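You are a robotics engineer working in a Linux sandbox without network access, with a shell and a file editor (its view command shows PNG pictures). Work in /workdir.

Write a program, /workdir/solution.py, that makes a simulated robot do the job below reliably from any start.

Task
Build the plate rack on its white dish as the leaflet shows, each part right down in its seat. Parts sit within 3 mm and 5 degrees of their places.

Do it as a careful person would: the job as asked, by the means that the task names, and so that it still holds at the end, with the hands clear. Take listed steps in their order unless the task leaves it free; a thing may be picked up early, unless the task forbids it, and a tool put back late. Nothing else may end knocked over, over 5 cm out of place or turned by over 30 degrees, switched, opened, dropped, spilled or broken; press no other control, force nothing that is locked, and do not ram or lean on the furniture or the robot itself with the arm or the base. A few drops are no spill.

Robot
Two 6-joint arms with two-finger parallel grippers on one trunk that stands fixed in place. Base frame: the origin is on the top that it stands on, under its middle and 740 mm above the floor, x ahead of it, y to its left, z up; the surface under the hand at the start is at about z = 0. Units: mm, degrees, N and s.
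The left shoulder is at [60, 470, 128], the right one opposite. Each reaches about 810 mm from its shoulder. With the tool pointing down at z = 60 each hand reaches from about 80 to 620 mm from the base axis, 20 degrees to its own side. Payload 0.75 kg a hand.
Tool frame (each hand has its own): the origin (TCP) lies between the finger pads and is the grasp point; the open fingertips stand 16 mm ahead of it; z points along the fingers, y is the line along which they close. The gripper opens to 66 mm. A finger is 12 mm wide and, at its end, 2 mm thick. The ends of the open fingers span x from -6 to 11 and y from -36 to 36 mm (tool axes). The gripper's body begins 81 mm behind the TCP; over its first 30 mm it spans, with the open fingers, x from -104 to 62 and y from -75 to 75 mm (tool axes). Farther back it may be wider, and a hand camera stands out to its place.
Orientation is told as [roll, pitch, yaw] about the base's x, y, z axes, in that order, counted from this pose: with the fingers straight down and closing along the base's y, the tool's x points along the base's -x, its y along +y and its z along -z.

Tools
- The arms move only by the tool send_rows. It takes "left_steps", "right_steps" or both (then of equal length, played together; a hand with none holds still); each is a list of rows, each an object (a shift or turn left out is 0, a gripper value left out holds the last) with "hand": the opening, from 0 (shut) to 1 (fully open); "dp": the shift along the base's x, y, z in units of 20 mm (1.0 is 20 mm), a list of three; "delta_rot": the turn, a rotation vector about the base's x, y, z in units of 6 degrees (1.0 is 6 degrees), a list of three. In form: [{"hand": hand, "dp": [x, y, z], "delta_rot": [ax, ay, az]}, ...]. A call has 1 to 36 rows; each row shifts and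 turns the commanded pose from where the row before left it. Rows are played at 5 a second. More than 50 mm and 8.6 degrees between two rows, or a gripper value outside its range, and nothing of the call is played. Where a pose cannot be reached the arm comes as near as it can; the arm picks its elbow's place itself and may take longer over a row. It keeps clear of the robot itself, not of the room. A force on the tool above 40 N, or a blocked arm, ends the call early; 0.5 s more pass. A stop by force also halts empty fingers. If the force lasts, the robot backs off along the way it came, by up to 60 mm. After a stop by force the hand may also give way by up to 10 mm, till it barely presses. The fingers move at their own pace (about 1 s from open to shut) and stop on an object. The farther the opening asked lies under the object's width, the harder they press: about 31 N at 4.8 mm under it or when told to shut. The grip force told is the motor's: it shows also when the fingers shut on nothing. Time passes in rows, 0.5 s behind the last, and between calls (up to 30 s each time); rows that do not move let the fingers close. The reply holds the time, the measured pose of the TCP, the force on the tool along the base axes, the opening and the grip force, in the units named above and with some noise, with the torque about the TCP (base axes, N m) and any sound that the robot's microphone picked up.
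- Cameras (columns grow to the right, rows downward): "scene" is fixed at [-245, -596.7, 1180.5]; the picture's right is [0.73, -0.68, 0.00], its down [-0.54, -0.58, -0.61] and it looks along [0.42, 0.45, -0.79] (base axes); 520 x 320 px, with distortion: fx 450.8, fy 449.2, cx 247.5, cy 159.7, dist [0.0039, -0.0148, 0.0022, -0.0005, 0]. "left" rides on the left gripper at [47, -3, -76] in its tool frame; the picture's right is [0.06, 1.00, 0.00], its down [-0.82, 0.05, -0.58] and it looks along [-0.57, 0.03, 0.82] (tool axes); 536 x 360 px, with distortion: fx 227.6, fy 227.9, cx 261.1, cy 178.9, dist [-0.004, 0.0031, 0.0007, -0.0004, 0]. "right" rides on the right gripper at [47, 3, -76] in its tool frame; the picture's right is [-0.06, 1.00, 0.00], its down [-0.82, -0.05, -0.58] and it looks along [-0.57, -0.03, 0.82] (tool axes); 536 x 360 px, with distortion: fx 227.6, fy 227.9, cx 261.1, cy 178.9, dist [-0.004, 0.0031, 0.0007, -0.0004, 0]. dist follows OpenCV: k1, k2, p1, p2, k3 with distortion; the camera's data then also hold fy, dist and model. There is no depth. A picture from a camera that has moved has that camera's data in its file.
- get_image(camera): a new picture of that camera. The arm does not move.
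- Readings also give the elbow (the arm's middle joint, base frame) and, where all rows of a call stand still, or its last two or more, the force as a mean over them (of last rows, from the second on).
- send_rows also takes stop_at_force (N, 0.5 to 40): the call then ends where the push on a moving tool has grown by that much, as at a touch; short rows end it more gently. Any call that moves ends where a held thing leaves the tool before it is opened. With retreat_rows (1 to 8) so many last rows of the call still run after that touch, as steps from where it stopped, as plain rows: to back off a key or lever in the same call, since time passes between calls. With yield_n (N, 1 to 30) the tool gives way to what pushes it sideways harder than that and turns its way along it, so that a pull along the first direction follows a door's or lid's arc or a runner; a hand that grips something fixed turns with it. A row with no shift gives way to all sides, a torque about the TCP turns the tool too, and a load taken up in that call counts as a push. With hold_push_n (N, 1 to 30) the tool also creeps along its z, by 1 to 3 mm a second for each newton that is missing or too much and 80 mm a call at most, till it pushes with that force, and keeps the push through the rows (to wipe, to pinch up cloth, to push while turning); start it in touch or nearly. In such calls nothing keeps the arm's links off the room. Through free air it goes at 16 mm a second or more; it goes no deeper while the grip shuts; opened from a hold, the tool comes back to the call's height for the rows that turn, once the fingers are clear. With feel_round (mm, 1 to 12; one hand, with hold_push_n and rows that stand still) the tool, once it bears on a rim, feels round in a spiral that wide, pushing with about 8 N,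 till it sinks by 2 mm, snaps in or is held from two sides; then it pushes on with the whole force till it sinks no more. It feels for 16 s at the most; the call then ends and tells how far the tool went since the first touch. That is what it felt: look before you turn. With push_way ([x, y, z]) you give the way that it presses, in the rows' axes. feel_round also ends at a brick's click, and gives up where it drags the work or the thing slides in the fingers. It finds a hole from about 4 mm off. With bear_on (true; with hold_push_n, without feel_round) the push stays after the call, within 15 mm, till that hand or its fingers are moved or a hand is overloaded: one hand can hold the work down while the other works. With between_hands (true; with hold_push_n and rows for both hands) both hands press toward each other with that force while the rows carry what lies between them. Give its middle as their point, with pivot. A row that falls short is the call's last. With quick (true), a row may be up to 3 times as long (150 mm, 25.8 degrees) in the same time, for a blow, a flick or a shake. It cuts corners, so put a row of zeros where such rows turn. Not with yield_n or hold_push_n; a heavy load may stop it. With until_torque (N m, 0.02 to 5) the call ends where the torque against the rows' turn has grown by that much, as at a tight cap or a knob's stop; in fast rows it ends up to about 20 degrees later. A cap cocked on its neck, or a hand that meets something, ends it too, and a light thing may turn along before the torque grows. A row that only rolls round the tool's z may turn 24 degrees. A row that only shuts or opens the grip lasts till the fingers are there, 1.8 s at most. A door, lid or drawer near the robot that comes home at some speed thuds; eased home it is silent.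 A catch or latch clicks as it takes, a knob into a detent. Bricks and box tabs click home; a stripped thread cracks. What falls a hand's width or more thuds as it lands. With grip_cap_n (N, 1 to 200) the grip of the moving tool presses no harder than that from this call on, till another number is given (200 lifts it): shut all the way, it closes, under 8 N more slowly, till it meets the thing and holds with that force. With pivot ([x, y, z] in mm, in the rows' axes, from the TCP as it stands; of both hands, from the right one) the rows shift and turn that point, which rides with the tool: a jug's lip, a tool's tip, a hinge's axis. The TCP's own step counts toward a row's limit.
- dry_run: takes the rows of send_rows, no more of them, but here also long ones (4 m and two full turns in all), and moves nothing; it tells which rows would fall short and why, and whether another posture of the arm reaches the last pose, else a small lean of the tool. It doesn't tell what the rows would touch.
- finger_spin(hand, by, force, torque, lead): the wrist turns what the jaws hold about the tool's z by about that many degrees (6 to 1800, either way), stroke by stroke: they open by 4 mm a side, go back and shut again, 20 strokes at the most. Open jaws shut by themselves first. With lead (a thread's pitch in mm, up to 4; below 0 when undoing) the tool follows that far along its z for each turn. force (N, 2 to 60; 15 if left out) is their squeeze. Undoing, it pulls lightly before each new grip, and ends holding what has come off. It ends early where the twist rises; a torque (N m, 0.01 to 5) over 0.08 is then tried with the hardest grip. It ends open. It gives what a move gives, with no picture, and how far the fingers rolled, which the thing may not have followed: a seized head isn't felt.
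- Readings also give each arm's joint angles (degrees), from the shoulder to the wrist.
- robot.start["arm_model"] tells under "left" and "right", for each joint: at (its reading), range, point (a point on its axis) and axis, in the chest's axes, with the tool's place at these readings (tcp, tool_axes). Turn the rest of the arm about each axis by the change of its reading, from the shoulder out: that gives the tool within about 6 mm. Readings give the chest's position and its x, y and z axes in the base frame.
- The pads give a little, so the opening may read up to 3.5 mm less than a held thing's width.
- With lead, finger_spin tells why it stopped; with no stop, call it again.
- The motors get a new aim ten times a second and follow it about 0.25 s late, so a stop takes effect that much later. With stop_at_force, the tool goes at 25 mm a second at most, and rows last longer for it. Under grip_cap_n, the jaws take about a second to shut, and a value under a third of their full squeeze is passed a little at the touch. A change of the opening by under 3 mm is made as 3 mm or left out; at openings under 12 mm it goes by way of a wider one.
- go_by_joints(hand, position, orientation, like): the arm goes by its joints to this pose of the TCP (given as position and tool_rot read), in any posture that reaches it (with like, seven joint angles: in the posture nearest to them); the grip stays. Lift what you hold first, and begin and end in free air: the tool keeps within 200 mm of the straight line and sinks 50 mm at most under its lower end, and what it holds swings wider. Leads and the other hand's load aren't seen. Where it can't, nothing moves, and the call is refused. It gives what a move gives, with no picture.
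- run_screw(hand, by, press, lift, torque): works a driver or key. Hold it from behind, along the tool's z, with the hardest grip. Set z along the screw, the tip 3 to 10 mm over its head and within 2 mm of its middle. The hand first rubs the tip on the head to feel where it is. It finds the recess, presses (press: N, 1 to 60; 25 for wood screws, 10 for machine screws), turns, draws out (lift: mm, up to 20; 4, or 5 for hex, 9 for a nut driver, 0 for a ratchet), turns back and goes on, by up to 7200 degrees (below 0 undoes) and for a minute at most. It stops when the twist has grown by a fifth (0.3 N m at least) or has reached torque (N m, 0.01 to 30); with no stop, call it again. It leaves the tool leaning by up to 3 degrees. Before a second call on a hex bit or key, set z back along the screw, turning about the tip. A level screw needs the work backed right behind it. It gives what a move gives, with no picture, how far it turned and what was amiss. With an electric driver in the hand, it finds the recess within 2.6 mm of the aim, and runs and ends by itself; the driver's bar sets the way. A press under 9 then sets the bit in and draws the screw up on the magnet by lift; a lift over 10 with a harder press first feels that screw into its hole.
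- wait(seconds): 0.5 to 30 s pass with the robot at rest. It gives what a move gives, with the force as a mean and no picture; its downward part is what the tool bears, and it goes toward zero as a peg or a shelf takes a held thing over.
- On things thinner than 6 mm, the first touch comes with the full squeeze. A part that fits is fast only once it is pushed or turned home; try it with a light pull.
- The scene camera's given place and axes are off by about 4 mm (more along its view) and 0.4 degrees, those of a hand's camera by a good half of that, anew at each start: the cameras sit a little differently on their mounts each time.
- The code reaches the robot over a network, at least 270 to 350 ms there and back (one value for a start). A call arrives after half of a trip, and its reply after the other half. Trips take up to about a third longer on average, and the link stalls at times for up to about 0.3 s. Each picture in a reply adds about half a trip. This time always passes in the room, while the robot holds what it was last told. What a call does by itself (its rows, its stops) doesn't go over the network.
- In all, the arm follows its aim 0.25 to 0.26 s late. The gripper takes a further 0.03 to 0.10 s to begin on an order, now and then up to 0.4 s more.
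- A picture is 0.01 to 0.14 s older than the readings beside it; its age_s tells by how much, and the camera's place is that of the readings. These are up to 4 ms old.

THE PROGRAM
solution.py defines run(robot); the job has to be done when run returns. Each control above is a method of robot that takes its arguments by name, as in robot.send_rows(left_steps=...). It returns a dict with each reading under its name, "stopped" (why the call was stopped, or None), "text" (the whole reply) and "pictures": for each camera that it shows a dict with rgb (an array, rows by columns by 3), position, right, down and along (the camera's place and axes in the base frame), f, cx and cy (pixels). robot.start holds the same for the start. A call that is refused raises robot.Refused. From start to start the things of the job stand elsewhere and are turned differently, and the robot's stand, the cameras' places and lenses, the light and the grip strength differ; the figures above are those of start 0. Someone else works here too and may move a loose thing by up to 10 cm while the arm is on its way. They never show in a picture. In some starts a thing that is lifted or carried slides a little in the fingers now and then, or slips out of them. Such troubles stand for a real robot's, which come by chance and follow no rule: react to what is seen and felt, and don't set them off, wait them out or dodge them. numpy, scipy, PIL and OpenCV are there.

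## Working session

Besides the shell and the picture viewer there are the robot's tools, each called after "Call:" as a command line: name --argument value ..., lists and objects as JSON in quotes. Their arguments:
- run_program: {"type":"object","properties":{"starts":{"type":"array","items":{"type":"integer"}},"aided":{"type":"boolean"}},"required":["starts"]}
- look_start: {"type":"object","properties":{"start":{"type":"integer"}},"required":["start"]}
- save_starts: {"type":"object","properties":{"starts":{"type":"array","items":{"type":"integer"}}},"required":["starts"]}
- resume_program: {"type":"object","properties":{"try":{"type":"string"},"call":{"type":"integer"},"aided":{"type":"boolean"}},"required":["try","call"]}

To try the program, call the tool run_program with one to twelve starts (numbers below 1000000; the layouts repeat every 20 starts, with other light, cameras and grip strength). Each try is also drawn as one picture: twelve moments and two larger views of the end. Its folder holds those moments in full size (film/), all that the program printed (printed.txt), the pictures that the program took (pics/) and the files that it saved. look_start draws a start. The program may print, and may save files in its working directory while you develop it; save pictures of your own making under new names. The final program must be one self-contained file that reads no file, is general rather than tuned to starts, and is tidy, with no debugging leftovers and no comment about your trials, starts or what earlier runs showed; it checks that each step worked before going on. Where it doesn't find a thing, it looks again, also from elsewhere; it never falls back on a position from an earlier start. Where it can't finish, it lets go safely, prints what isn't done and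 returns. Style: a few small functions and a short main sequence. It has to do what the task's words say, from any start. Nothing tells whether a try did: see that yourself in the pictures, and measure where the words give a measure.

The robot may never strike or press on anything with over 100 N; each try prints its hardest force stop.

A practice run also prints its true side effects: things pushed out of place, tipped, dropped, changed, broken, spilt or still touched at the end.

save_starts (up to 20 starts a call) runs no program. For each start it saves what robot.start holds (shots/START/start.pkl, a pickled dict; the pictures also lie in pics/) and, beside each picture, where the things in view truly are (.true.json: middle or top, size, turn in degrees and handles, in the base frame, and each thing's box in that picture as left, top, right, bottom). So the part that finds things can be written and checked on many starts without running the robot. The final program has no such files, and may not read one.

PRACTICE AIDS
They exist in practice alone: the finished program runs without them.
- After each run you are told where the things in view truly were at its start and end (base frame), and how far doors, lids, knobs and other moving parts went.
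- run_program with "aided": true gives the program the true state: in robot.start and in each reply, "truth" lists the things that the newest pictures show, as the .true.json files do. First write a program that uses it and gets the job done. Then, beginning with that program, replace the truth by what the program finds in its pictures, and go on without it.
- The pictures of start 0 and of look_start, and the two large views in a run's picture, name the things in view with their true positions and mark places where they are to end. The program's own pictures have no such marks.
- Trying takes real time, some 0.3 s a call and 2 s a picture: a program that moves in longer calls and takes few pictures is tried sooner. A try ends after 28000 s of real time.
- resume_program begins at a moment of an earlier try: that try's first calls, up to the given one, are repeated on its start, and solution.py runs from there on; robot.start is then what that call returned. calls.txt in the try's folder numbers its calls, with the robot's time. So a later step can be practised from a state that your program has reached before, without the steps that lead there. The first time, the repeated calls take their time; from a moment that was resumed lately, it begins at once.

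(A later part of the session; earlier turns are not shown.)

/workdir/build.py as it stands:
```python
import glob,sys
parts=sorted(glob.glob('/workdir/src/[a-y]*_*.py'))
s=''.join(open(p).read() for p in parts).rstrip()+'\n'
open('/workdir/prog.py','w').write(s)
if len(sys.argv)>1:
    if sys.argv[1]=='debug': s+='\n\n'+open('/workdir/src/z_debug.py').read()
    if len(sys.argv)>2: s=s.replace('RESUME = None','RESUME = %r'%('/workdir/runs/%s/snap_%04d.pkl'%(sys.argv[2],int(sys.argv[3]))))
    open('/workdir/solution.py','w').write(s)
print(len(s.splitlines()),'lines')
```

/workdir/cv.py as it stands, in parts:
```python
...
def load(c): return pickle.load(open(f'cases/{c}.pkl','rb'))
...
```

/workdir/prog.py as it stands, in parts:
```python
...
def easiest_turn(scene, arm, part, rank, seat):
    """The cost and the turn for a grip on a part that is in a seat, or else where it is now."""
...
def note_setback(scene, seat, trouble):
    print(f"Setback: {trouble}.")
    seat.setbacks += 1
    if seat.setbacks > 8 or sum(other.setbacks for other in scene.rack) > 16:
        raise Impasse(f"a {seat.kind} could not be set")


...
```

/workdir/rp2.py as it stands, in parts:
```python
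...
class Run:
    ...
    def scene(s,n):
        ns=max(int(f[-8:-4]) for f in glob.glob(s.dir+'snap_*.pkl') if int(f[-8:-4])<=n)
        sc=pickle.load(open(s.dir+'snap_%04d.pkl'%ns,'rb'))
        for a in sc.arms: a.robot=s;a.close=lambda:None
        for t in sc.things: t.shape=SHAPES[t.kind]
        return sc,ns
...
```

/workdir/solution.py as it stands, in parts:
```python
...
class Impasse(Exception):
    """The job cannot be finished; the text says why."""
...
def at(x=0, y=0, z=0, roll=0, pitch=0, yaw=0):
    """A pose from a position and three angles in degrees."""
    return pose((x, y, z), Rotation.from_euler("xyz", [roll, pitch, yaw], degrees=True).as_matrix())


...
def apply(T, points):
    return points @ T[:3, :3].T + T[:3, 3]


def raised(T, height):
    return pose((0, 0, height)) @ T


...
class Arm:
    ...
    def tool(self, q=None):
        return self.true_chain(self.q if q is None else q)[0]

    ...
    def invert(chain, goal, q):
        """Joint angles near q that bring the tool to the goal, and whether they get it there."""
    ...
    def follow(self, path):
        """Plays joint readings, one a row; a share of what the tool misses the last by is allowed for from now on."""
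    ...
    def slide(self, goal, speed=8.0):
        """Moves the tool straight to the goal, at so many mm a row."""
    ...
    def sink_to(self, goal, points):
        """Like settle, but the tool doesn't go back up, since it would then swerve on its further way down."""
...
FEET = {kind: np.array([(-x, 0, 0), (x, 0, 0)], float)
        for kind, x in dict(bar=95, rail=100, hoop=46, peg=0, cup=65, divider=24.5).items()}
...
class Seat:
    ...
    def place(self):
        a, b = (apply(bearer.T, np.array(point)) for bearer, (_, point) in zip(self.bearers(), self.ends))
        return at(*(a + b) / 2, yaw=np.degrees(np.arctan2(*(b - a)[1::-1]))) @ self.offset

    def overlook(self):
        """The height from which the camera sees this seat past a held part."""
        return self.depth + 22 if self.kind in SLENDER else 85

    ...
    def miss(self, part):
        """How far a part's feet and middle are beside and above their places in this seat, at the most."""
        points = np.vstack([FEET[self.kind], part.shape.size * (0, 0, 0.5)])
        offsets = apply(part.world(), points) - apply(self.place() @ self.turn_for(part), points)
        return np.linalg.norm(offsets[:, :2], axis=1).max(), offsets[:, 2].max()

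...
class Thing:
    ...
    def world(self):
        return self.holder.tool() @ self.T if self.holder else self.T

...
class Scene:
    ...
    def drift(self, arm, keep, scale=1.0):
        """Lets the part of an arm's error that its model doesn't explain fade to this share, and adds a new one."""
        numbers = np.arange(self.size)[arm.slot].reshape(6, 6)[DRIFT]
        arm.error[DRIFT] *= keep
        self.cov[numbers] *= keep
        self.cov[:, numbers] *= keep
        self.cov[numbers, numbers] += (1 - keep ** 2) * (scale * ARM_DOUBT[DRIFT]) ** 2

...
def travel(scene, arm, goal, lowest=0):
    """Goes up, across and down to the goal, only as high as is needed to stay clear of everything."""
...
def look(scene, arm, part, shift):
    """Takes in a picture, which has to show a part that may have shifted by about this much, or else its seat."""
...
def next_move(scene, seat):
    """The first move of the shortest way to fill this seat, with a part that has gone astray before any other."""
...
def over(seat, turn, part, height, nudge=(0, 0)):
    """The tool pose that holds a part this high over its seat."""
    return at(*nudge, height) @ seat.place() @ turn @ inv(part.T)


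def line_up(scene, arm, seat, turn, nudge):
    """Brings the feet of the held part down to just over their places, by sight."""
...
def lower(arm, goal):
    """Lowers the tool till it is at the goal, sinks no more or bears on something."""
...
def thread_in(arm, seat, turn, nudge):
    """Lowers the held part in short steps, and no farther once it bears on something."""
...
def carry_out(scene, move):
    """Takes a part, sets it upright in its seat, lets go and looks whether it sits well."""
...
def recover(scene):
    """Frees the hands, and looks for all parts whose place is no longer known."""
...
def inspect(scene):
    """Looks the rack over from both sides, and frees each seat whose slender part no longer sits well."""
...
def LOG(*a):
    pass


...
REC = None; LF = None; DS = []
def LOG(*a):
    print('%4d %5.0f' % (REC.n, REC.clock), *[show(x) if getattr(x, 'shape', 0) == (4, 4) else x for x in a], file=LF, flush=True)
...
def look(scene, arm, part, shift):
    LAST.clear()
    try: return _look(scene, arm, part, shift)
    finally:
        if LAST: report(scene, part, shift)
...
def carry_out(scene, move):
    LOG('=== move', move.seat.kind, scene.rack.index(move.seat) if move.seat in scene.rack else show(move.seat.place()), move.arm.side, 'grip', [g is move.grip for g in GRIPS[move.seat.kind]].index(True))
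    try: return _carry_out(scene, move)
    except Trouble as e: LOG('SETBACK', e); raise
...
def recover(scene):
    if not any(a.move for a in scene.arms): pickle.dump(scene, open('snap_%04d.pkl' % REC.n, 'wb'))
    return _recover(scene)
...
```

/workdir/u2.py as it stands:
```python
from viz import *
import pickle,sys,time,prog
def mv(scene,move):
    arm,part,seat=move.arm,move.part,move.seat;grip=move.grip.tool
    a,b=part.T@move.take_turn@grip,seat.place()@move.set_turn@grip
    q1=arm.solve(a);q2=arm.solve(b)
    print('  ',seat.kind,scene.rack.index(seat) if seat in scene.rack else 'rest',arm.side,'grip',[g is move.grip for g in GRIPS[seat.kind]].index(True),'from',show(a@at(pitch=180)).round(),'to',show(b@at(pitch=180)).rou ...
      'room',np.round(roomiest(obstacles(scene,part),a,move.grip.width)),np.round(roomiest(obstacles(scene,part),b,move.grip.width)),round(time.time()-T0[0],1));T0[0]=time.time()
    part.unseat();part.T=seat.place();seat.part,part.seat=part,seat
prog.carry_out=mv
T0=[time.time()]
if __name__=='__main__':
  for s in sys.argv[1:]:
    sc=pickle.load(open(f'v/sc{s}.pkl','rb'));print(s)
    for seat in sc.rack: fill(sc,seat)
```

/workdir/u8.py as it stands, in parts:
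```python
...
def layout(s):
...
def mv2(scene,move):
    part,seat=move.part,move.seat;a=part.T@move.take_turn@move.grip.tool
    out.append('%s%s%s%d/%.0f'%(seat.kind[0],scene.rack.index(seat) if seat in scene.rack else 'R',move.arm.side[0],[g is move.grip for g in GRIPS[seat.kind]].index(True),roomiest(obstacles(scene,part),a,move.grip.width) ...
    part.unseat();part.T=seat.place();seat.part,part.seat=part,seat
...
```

```bash
cd /workdir && export OMP_NUM_THREADS=1 && cat > x_rail.py <<'EOF'

TAPS = [(0, 0), (0, -1), (0, 1), (0, 0), (0, -1.8), (0, 1.8)]
def tap(scene, arm, seat, nudge):
    part, caught = arm.held, arm.tool()
    shift = (seat.place() - part.world())[:3, 3] + (*nudge, 0)
    for _ in range(4):
        if arm.tool()[2, 3] < caught[2, 3] + 2:
            arm.slide(raised(caught, 4))
            LOG('  up', (arm.tool() - caught)[:3, 3], arm.push)
    arm.sink_to(at(*shift[:2], 2.5) @ caught, apply(part.T, FEET[part.kind]))
    lower(arm, at(*shift[:2], max(shift[2] - 1.5, -5)) @ caught)
    LOG('  tapped', (arm.tool() - at(*shift) @ caught)[:3, 3], arm.push)
    if arm.push < 4:
        lower(arm, at(*shift[:2], shift[2] - 1.5) @ caught)

def sway(scene, arm, seat, nudge):
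    part, caught = arm.held, arm.tool()
    shift = (seat.place() - part.world())[:3, 3]
    for _ in range(4):
        if arm.tool()[2, 3] < caught[2, 3] + 0.7:
            arm.slide(raised(caught, 2.5))
            LOG('  up', (arm.tool() - caught)[:3, 3], arm.push)
    top = arm.tool()[2, 3] - caught[2, 3]
    q, path = arm.q, []
    for k in range(1, 37):
        q = arm.invert(arm.true_chain, at(shift[0] + 0.8 * np.sin(k * np.pi / 9), shift[1] + 2 * np.sin(k * np.pi / 6), top - (top + 3.5) * k / 36) @ caught, q)[0]
        path.append(q)
    arm.follow(path)
    LOG('  swayed', (arm.tool() - at(*shift) @ caught)[:3, 3], arm.push)
    if arm.push < 4:
        lower(arm, at(*shift[:2], shift[2] - 1.5) @ caught)

_insert0 = insert
COUNT = [0]
def insert(scene, arm, seat, turn):
    part = arm.held
    if part.kind != 'rail' or seat not in scene.rack: return _insert0(scene, arm, seat, turn)
    travel(scene, arm, over(seat, turn, part, seat.overlook()))
    look(scene, arm, part, 1)
    way = (tap, sway)[int(robot_key()) % 2]
    for rep in range(3):
        COUNT[0] += 1
        nudge = np.add((0, 1.7 * (-1) ** (COUNT[0] + int(robot_key()) // 2)), (0, 0.7 * arm.sign))
        line_up(scene, arm, seat, turn, nudge)
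        thread_in(arm, seat, turn, nudge)
        res = []
        for tp in TAPS + [None]:
            look(scene, arm, part, 1)
            res.append(round(seat.miss(part)[1], 1))
            if res[-1] < 4 or tp is None: break
            way(scene, arm, seat, np.add(tp, (0, 0.7 * arm.sign)))
        LOG('RESULT', way.__name__, res); print(way.__name__, *res, end=' | ')
        if rep == 2 and res[-1] < 5: return
        arm.slide(raised(arm.tool(), max(5, seat.depth + 22 - seat.miss(part)[1])))
        scene.drift(arm, 0, 2.5)
        look(scene, arm, part, 1.5)
    raise Impasse('rail')
def robot_key(): return abs(REC.start['left_position'][0] * 10 + REC.start['right_position'][1] * 10)
def build(scene):
    n = 0
    while not all(seat.part for seat in scene.rack[:4]):
        seat = next(seat for seat in scene.rack if not seat.part)
        try: carry_out(scene, next_move(scene, seat))
        except Trouble as trouble:
            note_setback(scene, seat, trouble); n += 1
            if n > 1 or REC.n > 330: return
            recover(scene, seat); inspect(scene)
    inspect(scene)
EOF
python build.py debug && cat x_rail.py >> solution.py && python - <<'EOF'
import pickle,glob
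for s in (101,102,103,105,106,108,109,111,113,116,117,118):
    import re
    r=pickle.load(open(f'runs/026_start{s}/rec.pkl','rb'))[0][2]
    print(s, end=' ')
EOF
(timeout 280 python u8.py 1 2 7 12 > v/u8a.txt 2>&1 &) ; timeout 280 python u8.py 3 5 19; cat v/u8a.txt
```

```text
1915 lines
101 102 103 105 106 108 109 111 113 116 117 118 3 b0l1/8 b1l0/8 r2l0/5 r3l3/8 h4l0/8 h5l0/8 h6l0/8 h7l0/8 h8l0/8 h9l0/8 p13r0/8 p10l0/8 p13r0/8 p11l0/8 p12r0/8 p13r0/8 c14r0/8 d15r0/8
5 b0l1/8 b1l0/8 r2l0/5 r3l3/8 h4l0/8 h5l0/8 h6l0/8 h7l0/8 h8l0/8 h9l0/8 p13r0/8 p10l0/8 p13r0/8 p11l0/8 p12r0/8 p13r0/8 c14r0/8 d15r0/8
19 b0l1/8 b1l0/8 r2r1/3 r3l0/8 h4l0/8 h5l0/8 h6l0/8 h7l0/8 h8l0/8 h9l0/8 p13r0/8 p10l0/8 p13r0/8 p11l0/8 p12r0/8 p13r0/8 c14r0/8 d15r0/8
1 b0l1/8 b1l3/8 r2l0/5 r3l3/8 h4l0/8 h5l0/8 h6l0/8 h7l0/8 h8l0/8 h9l0/8 p13r0/8 p10l0/8 p13r0/8 p11l0/8 p12r0/8 p13r0/8 c14r0/8 d15r0/8
2 b0l1/8 b1l0/8 r2l0/5 r3l3/8 h4l0/8 h5l0/8 h6l0/8 h7l0/8 h8l0/8 h9l0/8 p13r0/8 p10l0/8 p13r0/8 p11l0/8 p12r0/8 p13r0/8 c14r0/8 d15r0/8
```

```bash
cd /workdir && export OMP_NUM_THREADS=1 && cat > t30.py <<'EOF'
from u8 import *
import time
sc=layout(3)
for seat in sc.rack[:2]:
    while not seat.part: mv2(sc,next_move(sc,seat))
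seat=sc.rack[2]
for part in [p for p in sc.things if p.kind=='rail']:
  for arm in sc.arms:
    for rank in (0,1,3):
        easiest_turn.cache_clear()
        print(part.T[:2,3].round(),arm.side,rank,[round(easiest_turn(sc,arm,part,rank,s)[0],2) for s in (None,seat)])
EOF
python t30.py; cat v/u8a.txt | cut -c1-60; grep -h "=== move rail" runs/023*/log.txt | awk '{print $6,$7,$9}' | sort | uniq -c
```

```text
[446.  -1.] left 0 [np.float64(2.85), np.float64(0.6)]
[446.  -1.] left 1 [np.float64(3.61), np.float64(0.98)]
[446.  -1.] left 3 [np.float64(2.87), np.float64(0.65)]
[446.  -1.] right 0 [np.float64(3.04), np.float64(0.45)]
[446.  -1.] right 1 [np.float64(3.07), np.float64(0.72)]
[446.  -1.] right 3 [np.float64(2.67), np.float64(0.48)]
[492.  -1.] left 0 [inf, np.float64(0.6)]
[492.  -1.] left 1 [np.float64(4.06), np.float64(0.98)]
[492.  -1.] left 3 [np.float64(3.63), np.float64(0.65)]
[492.  -1.] right 0 [inf, np.float64(0.45)]
[492.  -1.] right 1 [np.float64(3.77), np.float64(0.72)]
[492.  -1.] right 3 [np.float64(3.7), np.float64(0.48)]
1 b0l1/8 b1l3/8 r2l0/5 r3l3/8 h4l0/8 h5l0/8 h6l0/8 h7l0/8 h8
2 b0l1/8 b1l0/8 r2l0/5 r3l3/8 h4l0/8 h5l0/8 h6l0/8 h7l0/8 h8
7 b0l9/3 b1l0/8 r2l0/5 r3l3/8 h4l0/8 h5l0/8 h6l0/8 h7l0/8 h8
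      2 2 left 0
      9 2 right 0
      2 3 left 3
      1 3 right 0
      8 3 right 3
```

Call:
run_program --starts '[101,102,103,105,106,108,109,111,113,116,117,118]' --aided true

```text
start 101: the program ran to its end; ended at 552 s after 245 calls; force stops 0; side effects: none; picture: runs/027_start101/film.png
truly, at the start (base frame, mm): cross bar middle [402.0, 363.0, 36.0], turned -89.0 degrees; cross bar middle [476.0, 314.0, 36.0], turned -90.0 degrees; long rail middle [446.0, -1.0, 34.0], turned -90.0 degrees; long rail middle [492.0, -1.0, 34.0], turned -90.0 degrees; plate hoop middle [291.0, 404.0, 69.0], turned -90.0 degrees; plate hoop middle [291.0, 368.0, 69.0], turned -90.0 degrees; plate hoop middle [291.0, 332.0, 69.0], turned -90.0 degrees; plate hoop middle [291.0, 296.0, 69.0], turned -90.0 degrees; plate hoop middle [291.0, 260.0, 69.0], turned -90.0 degrees; plate hoop middle [291.0, 224.0, 69.0], turned -90.0 degrees; glass peg middle [451.0, -239.0, 75.0], turned -90.0 degrees; glass peg middle [451.0, -287.0, 75.0], turned -90.0 degrees; glass peg middle [451.0, -335.0, 75.0], turned -90.0 degrees; glass peg middle [451.0, -383.0, 75.0], turned -90.0 degrees; cutlery cup middle [254.0, -263.0, 59.0], turned -131.0 degrees; cup divider middle [299.0, -366.0, 66.0], turned -90.0 degrees
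truly, at the end (base frame, mm): cross bar middle [307.0, 140.0, 42.0], turned 0.0 degrees; cross bar middle [306.0, -60.0, 42.0], turned 0.0 degrees; long rail middle [262.0, 41.0, 56.0], turned -90.0 degrees; long rail middle [352.0, 41.0, 56.0], turned -90.0 degrees; plate hoop middle [290.0, 404.0, 69.0], turned -90.0 degrees; plate hoop middle [291.0, 368.0, 69.0], turned -90.0 degrees; plate hoop middle [291.0, 332.0, 69.0], turned -90.0 degrees; plate hoop middle [291.0, 296.0, 69.0], turned -90.0 degrees; plate hoop middle [291.0, 260.0, 69.0], turned -90.0 degrees; plate hoop middle [291.0, 224.0, 69.0], turned -90.0 degrees; glass peg middle [451.0, -239.0, 75.0], turned -90.0 degrees; glass peg middle [451.0, -287.0, 75.0], turned -90.0 degrees; glass peg middle [451.0, -335.0, 75.0], turned -90.0 degrees; glass peg middle [451.0, -383.0, 75.0], turned -90.0 degrees; cutlery cup middle [254.0, -263.0, 59.0], turned -131.0 degrees; cup divider middle [300.0, -366.0, 66.0], turned -90.0 degrees
tap 1.0 | tap 11.0 0.9 | tap 0.2 | tap 10.9 1.1 | tap 1.1 | tap 11.3 0.9 | Not in its seat: hoop, hoop, hoop, hoop, hoop, hoop, peg, peg, peg, peg, cup, divider.
calls 245 clock 551.8 cpu 118

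start 102: the program ran to its end; ended at 568 s after 236 calls; force stops 0; side effects: none; picture: runs/027_start102/film.png
truly, at the start (base frame, mm): cross bar middle [421.0, 314.0, 36.0], turned -90.0 degrees; cross bar middle [476.0, 314.0, 36.0], turned -90.0 degrees; long rail middle [446.0, -1.0, 34.0], turned -90.0 degrees; long rail middle [492.0, -1.0, 34.0], turned -90.0 degrees; plate hoop middle [291.0, 404.0, 69.0], turned -90.0 degrees; plate hoop middle [291.0, 368.0, 69.0], turned -90.0 degrees; plate hoop middle [291.0, 332.0, 69.0], turned -90.0 degrees; plate hoop middle [291.0, 296.0, 69.0], turned -90.0 degrees; plate hoop middle [291.0, 260.0, 69.0], turned -90.0 degrees; plate hoop middle [291.0, 224.0, 69.0], turned -90.0 degrees; glass peg middle [451.0, -239.0, 75.0], turned -90.0 degrees; glass peg middle [451.0, -287.0, 75.0], turned -90.0 degrees; glass peg middle [451.0, -335.0, 75.0], turned -90.0 degrees; glass peg middle [451.0, -383.0, 75.0], turned -90.0 degrees; cutlery cup middle [357.0, -390.0, 59.0], turned -2.0 degrees; cup divider middle [299.0, -366.0, 66.0], turned -90.0 degrees
truly, at the end (base frame, mm): cross bar middle [307.0, 141.0, 42.0], turned 0.0 degrees; cross bar middle [307.0, -59.0, 42.0], turned 0.0 degrees; long rail middle [262.0, 41.0, 56.0], turned -90.0 degrees; long rail middle [352.0, 41.0, 56.0], turned -90.0 degrees; plate hoop middle [291.0, 404.0, 69.0], turned -90.0 degrees; plate hoop middle [291.0, 368.0, 69.0], turned -90.0 degrees; plate hoop middle [291.0, 332.0, 69.0], turned -90.0 degrees; plate hoop middle [291.0, 296.0, 69.0], turned -90.0 degrees; plate hoop middle [291.0, 260.0, 69.0], turned -90.0 degrees; plate hoop middle [291.0, 224.0, 69.0], turned -90.0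 degrees; glass peg middle [451.0, -239.0, 75.0], turned -90.0 degrees; glass peg middle [451.0, -287.0, 75.0], turned -90.0 degrees; glass peg middle [451.0, -335.0, 75.0], turned -90.0 degrees; glass peg middle [451.0, -383.0, 75.0], turned -90.0 degrees; cutlery cup middle [357.0, -390.0, 59.0], turned -2.0 degrees; cup divider middle [300.0, -366.0, 66.0], turned -90.0 degrees
sway 1.0 | sway 10.3 0.7 | sway 1.0 | sway 10.7 1.4 | sway 1.3 | sway 24.1 10.7 1.0 | Not in its seat: hoop, hoop, hoop, hoop, hoop, hoop, peg, peg, peg, peg, cup, divider.
calls 236 clock 567.9 cpu 119

start 103: the program ran to its end; ended at 549 s after 240 calls; force stops 0; side effects: none; picture: runs/027_start103/film.png
truly, at the start (base frame, mm): cross bar middle [421.0, 314.0, 36.0], turned -90.0 degrees; cross bar middle [476.0, 314.0, 36.0], turned -90.0 degrees; long rail middle [446.0, -1.0, 34.0], turned -90.0 degrees; long rail middle [492.0, -1.0, 34.0], turned -90.0 degrees; plate hoop middle [291.0, 404.0, 69.0], turned -90.0 degrees; plate hoop middle [291.0, 368.0, 69.0], turned -90.0 degrees; plate hoop middle [291.0, 332.0, 69.0], turned -90.0 degrees; plate hoop middle [291.0, 296.0, 69.0], turned -90.0 degrees; plate hoop middle [291.0, 260.0, 69.0], turned -90.0 degrees; plate hoop middle [291.0, 224.0, 69.0], turned -90.0 degrees; glass peg middle [451.0, -239.0, 75.0], turned -90.0 degrees; glass peg middle [451.0, -287.0, 75.0], turned -90.0 degrees; glass peg middle [451.0, -335.0, 75.0], turned -90.0 degrees; glass peg middle [451.0, -383.0, 75.0], turned -90.0 degrees; cutlery cup middle [259.0, -250.0, 59.0], turned 112.0 degrees; cup divider middle [299.0, -366.0, 66.0], turned -90.0 degrees
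truly, at the end (base frame, mm): cross bar middle [306.0, 140.0, 42.0], turned 0.0 degrees; cross bar middle [307.0, -60.0, 42.0], turned 0.0 degrees; long rail middle [262.0, 40.0, 56.0], turned -90.0 degrees; long rail middle [352.0, 40.0, 56.0], turned -90.0 degrees; plate hoop middle [291.0, 404.0, 69.0], turned -90.0 degrees; plate hoop middle [291.0, 368.0, 69.0], turned -90.0 degrees; plate hoop middle [291.0, 332.0, 69.0], turned -90.0 degrees; plate hoop middle [291.0, 296.0, 69.0], turned -90.0 degrees; plate hoop middle [291.0, 260.0, 69.0], turned -90.0 degrees; plate hoop middle [291.0, 224.0, 69.0], turned -90.0 degrees; glass peg middle [451.0, -239.0, 75.0], turned -90.0 degrees; glass peg middle [451.0, -287.0, 75.0], turned -90.0 degrees; glass peg middle [451.0, -335.0, 75.0], turned -90.0 degrees; glass peg middle [451.0, -383.0, 75.0], turned -90.0 degrees; cutlery cup middle [259.0, -250.0, 59.0], turned 112.0 degrees; cup divider middle [300.0, -366.0, 66.0], turned -90.0 degrees
sway 10.8 1.5 | sway 1.3 | sway 11.3 1.0 | sway 1.6 | sway 11.4 1.6 | sway 1.8 | Not in its seat: hoop, hoop, hoop, hoop, hoop, hoop, peg, peg, peg, peg, cup, divider.
calls 240 clock 548.6 cpu 118

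start 105: the program ran to its end; ended at 529 s after 227 calls; force stops 0; side effects: none; picture: runs/027_start105/film.png
truly, at the start (base frame, mm): cross bar middle [421.0, 314.0, 36.0], turned -90.0 degrees; cross bar middle [476.0, 314.0, 36.0], turned -90.0 degrees; long rail middle [446.0, -1.0, 34.0], turned -90.0 degrees; long rail middle [492.0, -1.0, 34.0], turned -90.0 degrees; plate hoop middle [291.0, 404.0, 69.0], turned -90.0 degrees; plate hoop middle [291.0, 368.0, 69.0], turned -90.0 degrees; plate hoop middle [291.0, 332.0, 69.0], turned -90.0 degrees; plate hoop middle [291.0, 296.0, 69.0], turned -90.0 degrees; plate hoop middle [291.0, 260.0, 69.0], turned -90.0 degrees; plate hoop middle [291.0, 224.0, 69.0], turned -90.0 degrees; glass peg middle [451.0, -239.0, 75.0], turned -90.0 degrees; glass peg middle [451.0, -287.0, 75.0], turned -90.0 degrees; glass peg middle [451.0, -335.0, 75.0], turned -90.0 degrees; glass peg middle [451.0, -383.0, 75.0], turned -90.0 degrees; cutlery cup middle [199.0, -277.0, 59.0], turned -141.0 degrees; cup divider middle [299.0, -366.0, 66.0], turned -90.0 degrees
truly, at the end (base frame, mm): cross bar middle [307.0, 142.0, 42.0], turned 0.0 degrees; cross bar middle [307.0, -58.0, 42.0], turned 0.0 degrees; long rail middle [263.0, 42.0, 56.0], turned -90.0 degrees; long rail middle [353.0, 42.0, 56.0], turned -90.0 degrees; plate hoop middle [291.0, 404.0, 69.0], turned -90.0 degrees; plate hoop middle [291.0, 368.0, 69.0], turned -90.0 degrees; plate hoop middle [291.0, 332.0, 69.0], turned -90.0 degrees; plate hoop middle [291.0, 296.0, 69.0], turned -90.0 degrees; plate hoop middle [291.0, 260.0, 69.0], turned -90.0 degrees; plate hoop middle [291.0, 224.0, 69.0], turned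 -90.0 degrees; glass peg middle [451.0, -239.0, 75.0], turned -90.0 degrees; glass peg middle [451.0, -287.0, 75.0], turned -90.0 degrees; glass peg middle [451.0, -335.0, 75.0], turned -90.0 degrees; glass peg middle [451.0, -383.0, 75.0], turned -90.0 degrees; cutlery cup middle [199.0, -277.0, 59.0], turned -141.0 degrees; cup divider middle [300.0, -366.0, 66.0], turned -90.0 degrees
sway 1.0 | sway 10.7 1.0 | sway 0.5 | sway 11.5 1.2 | sway 1.3 | sway 11.2 1.2 | Not in its seat: hoop, hoop, hoop, hoop, hoop, hoop, peg, peg, peg, peg, cup, divider.
calls 227 clock 528.7 cpu 117

start 106: the program ran to its end; ended at 562 s after 236 calls; force stops 0; side effects: none; picture: runs/027_start106/film.png
truly, at the start (base frame, mm): cross bar middle [397.0, 334.0, 36.0], turned 112.0 degrees; cross bar middle [476.0, 314.0, 36.0], turned -90.0 degrees; long rail middle [446.0, -1.0, 34.0], turned -90.0 degrees; long rail middle [492.0, -1.0, 34.0], turned -90.0 degrees; plate hoop middle [291.0, 404.0, 69.0], turned -90.0 degrees; plate hoop middle [291.0, 368.0, 69.0], turned -90.0 degrees; plate hoop middle [291.0, 332.0, 69.0], turned -90.0 degrees; plate hoop middle [291.0, 296.0, 69.0], turned -90.0 degrees; plate hoop middle [291.0, 260.0, 69.0], turned -90.0 degrees; plate hoop middle [291.0, 224.0, 69.0], turned -90.0 degrees; glass peg middle [451.0, -239.0, 75.0], turned -90.0 degrees; glass peg middle [451.0, -287.0, 75.0], turned -90.0 degrees; glass peg middle [451.0, -335.0, 75.0], turned -90.0 degrees; glass peg middle [451.0, -383.0, 75.0], turned -90.0 degrees; cutlery cup middle [205.0, -267.0, 59.0], turned -114.0 degrees; cup divider middle [299.0, -366.0, 66.0], turned -90.0 degrees
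truly, at the end (base frame, mm): cross bar middle [307.0, 140.0, 42.0], turned 0.0 degrees; cross bar middle [306.0, -60.0, 42.0], turned 0.0 degrees; long rail middle [262.0, 40.0, 56.0], turned -90.0 degrees; long rail middle [352.0, 40.0, 56.0], turned -90.0 degrees; plate hoop middle [291.0, 404.0, 69.0], turned -90.0 degrees; plate hoop middle [291.0, 368.0, 69.0], turned -90.0 degrees; plate hoop middle [291.0, 332.0, 69.0], turned -90.0 degrees; plate hoop middle [291.0, 296.0, 69.0], turned -90.0 degrees; plate hoop middle [291.0, 260.0, 69.0], turned -90.0 degrees; plate hoop middle [291.0, 224.0, 69.0], turned -90.0 degrees; glass peg middle [451.0, -239.0, 75.0], turned -90.0 degrees; glass peg middle [451.0, -287.0, 75.0], turned -90.0 degrees; glass peg middle [451.0, -335.0, 75.0], turned -90.0 degrees; glass peg middle [451.0, -383.0, 75.0], turned -90.0 degrees; cutlery cup middle [205.0, -267.0, 59.0], turned -114.0 degrees; cup divider middle [300.0, -366.0, 66.0], turned -90.0 degrees
sway 11.3 2.2 | sway 10.8 1.3 | sway 1.4 | sway 11.6 0.9 | sway 0.9 | sway 0.5 | Not in its seat: hoop, hoop, hoop, hoop, hoop, hoop, peg, peg, peg, peg, cup, divider.
calls 236 clock 561.5 cpu 118

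start 108: the program ran to its end; ended at 482 s after 223 calls; force stops 0; side effects: none; picture: runs/027_start108/film.png
truly, at the start (base frame, mm): cross bar middle [421.0, 314.0, 36.0], turned -90.0 degrees; cross bar middle [501.0, 369.0, 36.0], turned 96.0 degrees; long rail middle [446.0, -1.0, 34.0], turned -90.0 degrees; long rail middle [492.0, -1.0, 34.0], turned -90.0 degrees; plate hoop middle [291.0, 404.0, 69.0], turned -90.0 degrees; plate hoop middle [291.0, 368.0, 69.0], turned -90.0 degrees; plate hoop middle [291.0, 332.0, 69.0], turned -90.0 degrees; plate hoop middle [291.0, 296.0, 69.0], turned -90.0 degrees; plate hoop middle [291.0, 260.0, 69.0], turned -90.0 degrees; plate hoop middle [291.0, 224.0, 69.0], turned -90.0 degrees; glass peg middle [451.0, -239.0, 75.0], turned -90.0 degrees; glass peg middle [451.0, -287.0, 75.0], turned -90.0 degrees; glass peg middle [451.0, -335.0, 75.0], turned -90.0 degrees; glass peg middle [451.0, -383.0, 75.0], turned -90.0 degrees; cutlery cup middle [211.0, -342.0, 59.0], turned -40.0 degrees; cup divider middle [299.0, -366.0, 66.0], turned -90.0 degrees
truly, at the end (base frame, mm): cross bar middle [306.0, 140.0, 42.0], turned 0.0 degrees; cross bar middle [307.0, -60.0, 42.0], turned 180.0 degrees; long rail middle [445.0, 2.0, 34.0], turned -90.0 degrees; long rail middle [492.0, -1.0, 34.0], turned -90.0 degrees; plate hoop middle [291.0, 404.0, 69.0], turned -90.0 degrees; plate hoop middle [291.0, 368.0, 69.0], turned -90.0 degrees; plate hoop middle [291.0, 332.0, 69.0], turned -90.0 degrees; plate hoop middle [291.0, 296.0, 69.0], turned -90.0 degrees; plate hoop middle [291.0, 260.0, 69.0], turned -90.0 degrees; plate hoop middle [291.0, 224.0, 69.0], turned -90.0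 degrees; glass peg middle [451.0, -287.0, 75.0], turned -90.0 degrees; glass peg middle [451.0, -335.0, 75.0], turned -90.0 degrees; glass peg middle [451.0, -383.0, 75.0], turned -90.0 degrees; cutlery cup middle [211.0, -342.0, 59.0], turned -40.0 degrees; cup divider middle [300.0, -366.0, 66.0], turned -90.0 degrees; coupling nut middle [251.0, -694.0, 31.0], turned -90.0 degrees
tap 1.4 | tap 21.9 14.0 14.2 14.4 14.3 14.6 14.7 | tap 11.7 11.8 12.3 12.3 13.0 13.5 13.8 | Giving up: rail.
Not in its seat: rail, rail, hoop, hoop, hoop, hoop, hoop, hoop, peg, peg, peg, peg, cup, divider.
calls 223 clock 481.7 cpu 109

start 109: the program ran to its end; ended at 579 s after 243 calls; force stops 0; side effects: none; picture: runs/027_start109/film.png
truly, at the start (base frame, mm): cross bar middle [416.0, 292.0, 36.0], turned -107.0 degrees; cross bar middle [476.0, 314.0, 36.0], turned -90.0 degrees; long rail middle [446.0, -1.0, 34.0], turned -90.0 degrees; long rail middle [492.0, -1.0, 34.0], turned -90.0 degrees; plate hoop middle [291.0, 404.0, 69.0], turned -90.0 degrees; plate hoop middle [291.0, 368.0, 69.0], turned -90.0 degrees; plate hoop middle [291.0, 332.0, 69.0], turned -90.0 degrees; plate hoop middle [291.0, 296.0, 69.0], turned -90.0 degrees; plate hoop middle [291.0, 260.0, 69.0], turned -90.0 degrees; plate hoop middle [291.0, 224.0, 69.0], turned -90.0 degrees; glass peg middle [451.0, -239.0, 75.0], turned -90.0 degrees; glass peg middle [451.0, -287.0, 75.0], turned -90.0 degrees; glass peg middle [451.0, -335.0, 75.0], turned -90.0 degrees; glass peg middle [451.0, -383.0, 75.0], turned -90.0 degrees; cutlery cup middle [211.0, -290.0, 59.0], turned 102.0 degrees; cup divider middle [299.0, -366.0, 66.0], turned -90.0 degrees
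truly, at the end (base frame, mm): cross bar middle [306.0, -59.0, 42.0], turned 0.0 degrees; cross bar middle [307.0, 141.0, 42.0], turned 0.0 degrees; long rail middle [262.0, 41.0, 56.0], turned -90.0 degrees; long rail middle [352.0, 41.0, 56.0], turned -90.0 degrees; plate hoop middle [291.0, 404.0, 69.0], turned -90.0 degrees; plate hoop middle [291.0, 368.0, 69.0], turned -90.0 degrees; plate hoop middle [291.0, 332.0, 69.0], turned -90.0 degrees; plate hoop middle [291.0, 296.0, 69.0], turned -90.0 degrees; plate hoop middle [291.0, 260.0, 69.0], turned -90.0 degrees; plate hoop middle [291.0, 224.0, 69.0], turned -90.0 degrees; glass peg middle [451.0, -239.0, 75.0], turned -90.0 degrees; glass peg middle [451.0, -287.0, 75.0], turned -90.0 degrees; glass peg middle [451.0, -335.0, 75.0], turned -90.0 degrees; glass peg middle [451.0, -383.0, 75.0], turned -90.0 degrees; cutlery cup middle [211.0, -290.0, 59.0], turned 102.0 degrees; cup divider middle [300.0, -366.0, 66.0], turned -90.0 degrees
sway 1.3 | sway 10.3 0.9 | sway 1.1 | sway 11.2 1.3 | sway 1.1 | sway 11.2 1.3 | Not in its seat: hoop, hoop, hoop, hoop, hoop, hoop, peg, peg, peg, peg, cup, divider.
calls 243 clock 578.9 cpu 117

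start 111: the program ran to its end; ended at 671 s after 269 calls; force stops 0; side effects: none; picture: runs/027_start111/film.png
truly, at the start (base frame, mm): cross bar middle [423.0, 362.0, 36.0], turned -96.0 degrees; cross bar middle [478.0, 296.0, 36.0], turned 88.0 degrees; long rail middle [446.0, -1.0, 34.0], turned -90.0 degrees; long rail middle [492.0, -1.0, 34.0], turned -90.0 degrees; plate hoop middle [291.0, 404.0, 69.0], turned -90.0 degrees; plate hoop middle [291.0, 368.0, 69.0], turned -90.0 degrees; plate hoop middle [291.0, 332.0, 69.0], turned -90.0 degrees; plate hoop middle [291.0, 296.0, 69.0], turned -90.0 degrees; plate hoop middle [291.0, 260.0, 69.0], turned -90.0 degrees; plate hoop middle [291.0, 224.0, 69.0], turned -90.0 degrees; glass peg middle [451.0, -239.0, 75.0], turned -90.0 degrees; glass peg middle [451.0, -287.0, 75.0], turned -90.0 degrees; glass peg middle [451.0, -335.0, 75.0], turned -90.0 degrees; glass peg middle [451.0, -383.0, 75.0], turned -90.0 degrees; cutlery cup middle [290.0, -278.0, 59.0], turned -105.0 degrees; cup divider middle [299.0, -366.0, 66.0], turned -90.0 degrees
truly, at the end (base frame, mm): cross bar middle [307.0, 143.0, 42.0], turned 0.0 degrees; cross bar middle [307.0, -57.0, 42.0], turned 180.0 degrees; long rail middle [262.0, 43.0, 56.0], turned -90.0 degrees; long rail middle [353.0, 44.0, 56.0], turned -90.0 degrees; plate hoop middle [291.0, 405.0, 69.0], turned -90.0 degrees; plate hoop middle [291.0, 369.0, 69.0], turned -90.0 degrees; plate hoop middle [291.0, 333.0, 69.0], turned -90.0 degrees; plate hoop middle [291.0, 297.0, 69.0], turned -90.0 degrees; plate hoop middle [291.0, 261.0, 69.0], turned -90.0 degrees; plate hoop middle [291.0, 225.0, 69.0], turned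 -90.0 degrees; glass peg middle [451.0, -238.0, 75.0], turned -90.0 degrees; glass peg middle [451.0, -286.0, 75.0], turned -90.0 degrees; glass peg middle [451.0, -334.0, 75.0], turned -90.0 degrees; glass peg middle [451.0, -382.0, 75.0], turned -90.0 degrees; cutlery cup middle [290.0, -277.0, 59.0], turned -105.0 degrees; cup divider middle [301.0, -365.0, 66.0], turned -90.0 degrees
sway 10.3 0.9 | sway 0.3 | sway 10.1 8.7 0.4 | sway 1.0 | sway 11.3 1.4 | sway 14.1 14.0 13.7 13.6 13.4 14.0 1.0 | Not in its seat: hoop, hoop, hoop, hoop, hoop, hoop, peg, peg, peg, peg, cup, divider.
calls 269 clock 670.7 cpu 117

start 113: the program ran to its end; ended at 529 s after 241 calls; force stops 0; side effects: none; picture: runs/027_start113/film.png
truly, at the start (base frame, mm): cross bar middle [390.0, 307.0, 36.0], turned -76.0 degrees; cross bar middle [500.0, 262.0, 36.0], turned -87.0 degrees; long rail middle [446.0, -1.0, 34.0], turned -90.0 degrees; long rail middle [492.0, -1.0, 34.0], turned -90.0 degrees; plate hoop middle [291.0, 404.0, 69.0], turned -90.0 degrees; plate hoop middle [291.0, 368.0, 69.0], turned -90.0 degrees; plate hoop middle [291.0, 332.0, 69.0], turned -90.0 degrees; plate hoop middle [291.0, 296.0, 69.0], turned -90.0 degrees; plate hoop middle [291.0, 260.0, 69.0], turned -90.0 degrees; plate hoop middle [291.0, 224.0, 69.0], turned -90.0 degrees; glass peg middle [451.0, -239.0, 75.0], turned -90.0 degrees; glass peg middle [451.0, -287.0, 75.0], turned -90.0 degrees; glass peg middle [451.0, -335.0, 75.0], turned -90.0 degrees; glass peg middle [451.0, -383.0, 75.0], turned -90.0 degrees; cutlery cup middle [230.0, -279.0, 59.0], turned -9.0 degrees; cup divider middle [299.0, -366.0, 66.0], turned -90.0 degrees
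truly, at the end (base frame, mm): cross bar middle [306.0, 140.0, 42.0], turned 180.0 degrees; cross bar middle [306.0, -60.0, 42.0], turned 0.0 degrees; long rail middle [261.0, 40.0, 56.0], turned -90.0 degrees; long rail middle [351.0, 41.0, 56.0], turned -90.0 degrees; plate hoop middle [291.0, 404.0, 69.0], turned -90.0 degrees; plate hoop middle [291.0, 368.0, 69.0], turned -90.0 degrees; plate hoop middle [291.0, 332.0, 69.0], turned -90.0 degrees; plate hoop middle [291.0, 296.0, 69.0], turned -90.0 degrees; plate hoop middle [291.0, 260.0, 69.0], turned -90.0 degrees; plate hoop middle [291.0, 224.0, 69.0], turned -90.0 degrees; glass peg middle [451.0, -287.0, 75.0], turned -90.0 degrees; glass peg middle [451.0, -335.0, 75.0], turned -90.0 degrees; glass peg middle [451.0, -383.0, 75.0], turned -90.0 degrees; cutlery cup middle [230.0, -279.0, 59.0], turned -9.0 degrees; cup divider middle [300.0, -366.0, 66.0], turned -90.0 degrees; coupling nut middle [251.0, -694.0, 31.0], turned -90.0 degrees
tap 0.7 | tap 10.0 9.4 1.0 | tap -0.1 | tap 10.7 1.1 | tap 0.9 | tap 0.9 | Not in its seat: hoop, hoop, hoop, hoop, hoop, hoop, peg, peg, peg, peg, cup, divider.
calls 241 clock 529.2 cpu 116

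start 116: the program ran to its end; ended at 531 s after 240 calls; force stops 0; side effects: none; picture: runs/027_start116/film.png
truly, at the start (base frame, mm): cross bar middle [426.0, 292.0, 36.0], turned 101.0 degrees; cross bar middle [476.0, 314.0, 36.0], turned -90.0 degrees; long rail middle [446.0, -1.0, 34.0], turned -90.0 degrees; long rail middle [492.0, -1.0, 34.0], turned -90.0 degrees; plate hoop middle [291.0, 404.0, 69.0], turned -90.0 degrees; plate hoop middle [291.0, 368.0, 69.0], turned -90.0 degrees; plate hoop middle [291.0, 332.0, 69.0], turned -90.0 degrees; plate hoop middle [291.0, 296.0, 69.0], turned -90.0 degrees; plate hoop middle [291.0, 260.0, 69.0], turned -90.0 degrees; plate hoop middle [291.0, 224.0, 69.0], turned -90.0 degrees; glass peg middle [451.0, -239.0, 75.0], turned -90.0 degrees; glass peg middle [451.0, -287.0, 75.0], turned -90.0 degrees; glass peg middle [451.0, -335.0, 75.0], turned -90.0 degrees; glass peg middle [451.0, -383.0, 75.0], turned -90.0 degrees; cutlery cup middle [203.0, -292.0, 59.0], turned 154.0 degrees; cup divider middle [299.0, -366.0, 66.0], turned -90.0 degrees
truly, at the end (base frame, mm): cross bar middle [307.0, 141.0, 42.0], turned -180.0 degrees; cross bar middle [307.0, -59.0, 42.0], turned 0.0 degrees; long rail middle [262.0, 41.0, 56.0], turned -90.0 degrees; long rail middle [352.0, 41.0, 56.0], turned -90.0 degrees; plate hoop middle [291.0, 404.0, 69.0], turned -90.0 degrees; plate hoop middle [291.0, 368.0, 69.0], turned -90.0 degrees; plate hoop middle [291.0, 332.0, 69.0], turned -90.0 degrees; plate hoop middle [291.0, 296.0, 69.0], turned -90.0 degrees; plate hoop middle [291.0, 260.0, 69.0], turned -90.0 degrees; plate hoop middle [291.0, 224.0, 69.0], turned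 -90.0 degrees; glass peg middle [451.0, -239.0, 75.0], turned -90.0 degrees; glass peg middle [451.0, -287.0, 75.0], turned -90.0 degrees; glass peg middle [451.0, -335.0, 75.0], turned -90.0 degrees; glass peg middle [451.0, -383.0, 75.0], turned -90.0 degrees; cutlery cup middle [203.0, -292.0, 59.0], turned 154.0 degrees; cup divider middle [300.0, -366.0, 66.0], turned -90.0 degrees
tap 10.3 0.6 | tap 0.2 | tap 9.9 8.9 -0.1 | tap 1.0 | tap 11.3 1.2 | tap 0.9 | Not in its seat: hoop, hoop, hoop, hoop, hoop, hoop, peg, peg, peg, peg, cup, divider.
calls 240 clock 530.6 cpu 118

start 117: the program ran to its end; ended at 563 s after 242 calls; force stops 0; side effects: none; picture: runs/027_start117/film.png
truly, at the start (base frame, mm): cross bar middle [394.0, 362.0, 36.0], turned -90.0 degrees; cross bar middle [500.0, 340.0, 36.0], turned -99.0 degrees; long rail middle [446.0, -1.0, 34.0], turned -90.0 degrees; long rail middle [492.0, -1.0, 34.0], turned -90.0 degrees; plate hoop middle [291.0, 404.0, 69.0], turned -90.0 degrees; plate hoop middle [291.0, 368.0, 69.0], turned -90.0 degrees; plate hoop middle [291.0, 332.0, 69.0], turned -90.0 degrees; plate hoop middle [291.0, 296.0, 69.0], turned -90.0 degrees; plate hoop middle [291.0, 260.0, 69.0], turned -90.0 degrees; plate hoop middle [291.0, 224.0, 69.0], turned -90.0 degrees; glass peg middle [451.0, -239.0, 75.0], turned -90.0 degrees; glass peg middle [451.0, -287.0, 75.0], turned -90.0 degrees; glass peg middle [451.0, -335.0, 75.0], turned -90.0 degrees; glass peg middle [451.0, -383.0, 75.0], turned -90.0 degrees; cutlery cup middle [249.0, -267.0, 59.0], turned -124.0 degrees; cup divider middle [299.0, -366.0, 66.0], turned -90.0 degrees
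truly, at the end (base frame, mm): cross bar middle [307.0, 140.0, 42.0], turned 0.0 degrees; cross bar middle [307.0, -60.0, 42.0], turned 180.0 degrees; long rail middle [262.0, 41.0, 56.0], turned -90.0 degrees; long rail middle [352.0, 41.0, 56.0], turned -90.0 degrees; plate hoop middle [291.0, 404.0, 69.0], turned -90.0 degrees; plate hoop middle [291.0, 368.0, 69.0], turned -90.0 degrees; plate hoop middle [291.0, 332.0, 69.0], turned -90.0 degrees; plate hoop middle [291.0, 296.0, 69.0], turned -90.0 degrees; plate hoop middle [291.0, 260.0, 69.0], turned -90.0 degrees; plate hoop middle [291.0, 224.0, 69.0], turned -90.0 degrees; glass peg middle [451.0, -239.0, 75.0], turned -90.0 degrees; glass peg middle [451.0, -287.0, 75.0], turned -90.0 degrees; glass peg middle [451.0, -335.0, 75.0], turned -90.0 degrees; glass peg middle [451.0, -383.0, 75.0], turned -90.0 degrees; cutlery cup middle [249.0, -267.0, 59.0], turned -124.0 degrees; cup divider middle [300.0, -366.0, 66.0], turned -90.0 degrees
sway 10.5 1.4 | sway 1.5 | sway 11.0 1.6 | sway 1.3 | sway 11.0 0.9 | sway 0.8 | Not in its seat: hoop, hoop, hoop, hoop, hoop, hoop, peg, peg, peg, peg, cup, divider.
calls 242 clock 562.4 cpu 119

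start 118: the program ran to its end; ended at 550 s after 237 calls; force stops 0; side effects: none; picture: runs/027_start118/film.png
truly, at the start (base frame, mm): cross bar middle [415.0, 352.0, 36.0], turned 84.0 degrees; cross bar middle [499.0, 314.0, 36.0], turned -94.0 degrees; long rail middle [446.0, -1.0, 34.0], turned -90.0 degrees; long rail middle [492.0, -1.0, 34.0], turned -90.0 degrees; plate hoop middle [291.0, 404.0, 69.0], turned -90.0 degrees; plate hoop middle [291.0, 368.0, 69.0], turned -90.0 degrees; plate hoop middle [291.0, 332.0, 69.0], turned -90.0 degrees; plate hoop middle [291.0, 296.0, 69.0], turned -90.0 degrees; plate hoop middle [291.0, 260.0, 69.0], turned -90.0 degrees; plate hoop middle [291.0, 224.0, 69.0], turned -90.0 degrees; glass peg middle [451.0, -239.0, 75.0], turned -90.0 degrees; glass peg middle [451.0, -287.0, 75.0], turned -90.0 degrees; glass peg middle [451.0, -335.0, 75.0], turned -90.0 degrees; glass peg middle [451.0, -383.0, 75.0], turned -90.0 degrees; cutlery cup middle [376.0, -415.0, 59.0], turned 20.0 degrees; cup divider middle [299.0, -366.0, 66.0], turned -90.0 degrees
truly, at the end (base frame, mm): cross bar middle [306.0, 140.0, 42.0], turned -180.0 degrees; cross bar middle [306.0, -60.0, 42.0], turned 0.0 degrees; long rail middle [261.0, 41.0, 56.0], turned -90.0 degrees; long rail middle [351.0, 41.0, 56.0], turned -90.0 degrees; plate hoop middle [291.0, 404.0, 69.0], turned -90.0 degrees; plate hoop middle [291.0, 368.0, 69.0], turned -90.0 degrees; plate hoop middle [291.0, 332.0, 69.0], turned -90.0 degrees; plate hoop middle [291.0, 296.0, 69.0], turned -90.0 degrees; plate hoop middle [291.0, 260.0, 69.0], turned -90.0 degrees; plate hoop middle [291.0, 224.0, 69.0], turned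 -90.0 degrees; glass peg middle [451.0, -239.0, 75.0], turned -90.0 degrees; glass peg middle [451.0, -287.0, 75.0], turned -90.0 degrees; glass peg middle [451.0, -335.0, 75.0], turned -90.0 degrees; glass peg middle [451.0, -383.0, 75.0], turned -90.0 degrees; cutlery cup middle [376.0, -415.0, 59.0], turned 20.0 degrees; cup divider middle [300.0, -366.0, 66.0], turned -90.0 degrees
sway 10.9 1.7 | sway 1.9 | sway 10.9 1.9 | sway 0.4 | sway 10.3 1.1 | sway 0.6 | Not in its seat: hoop, hoop, hoop, hoop, hoop, hoop, peg, peg, peg, peg, cup, divider.
calls 237 clock 550.1 cpu 119
```

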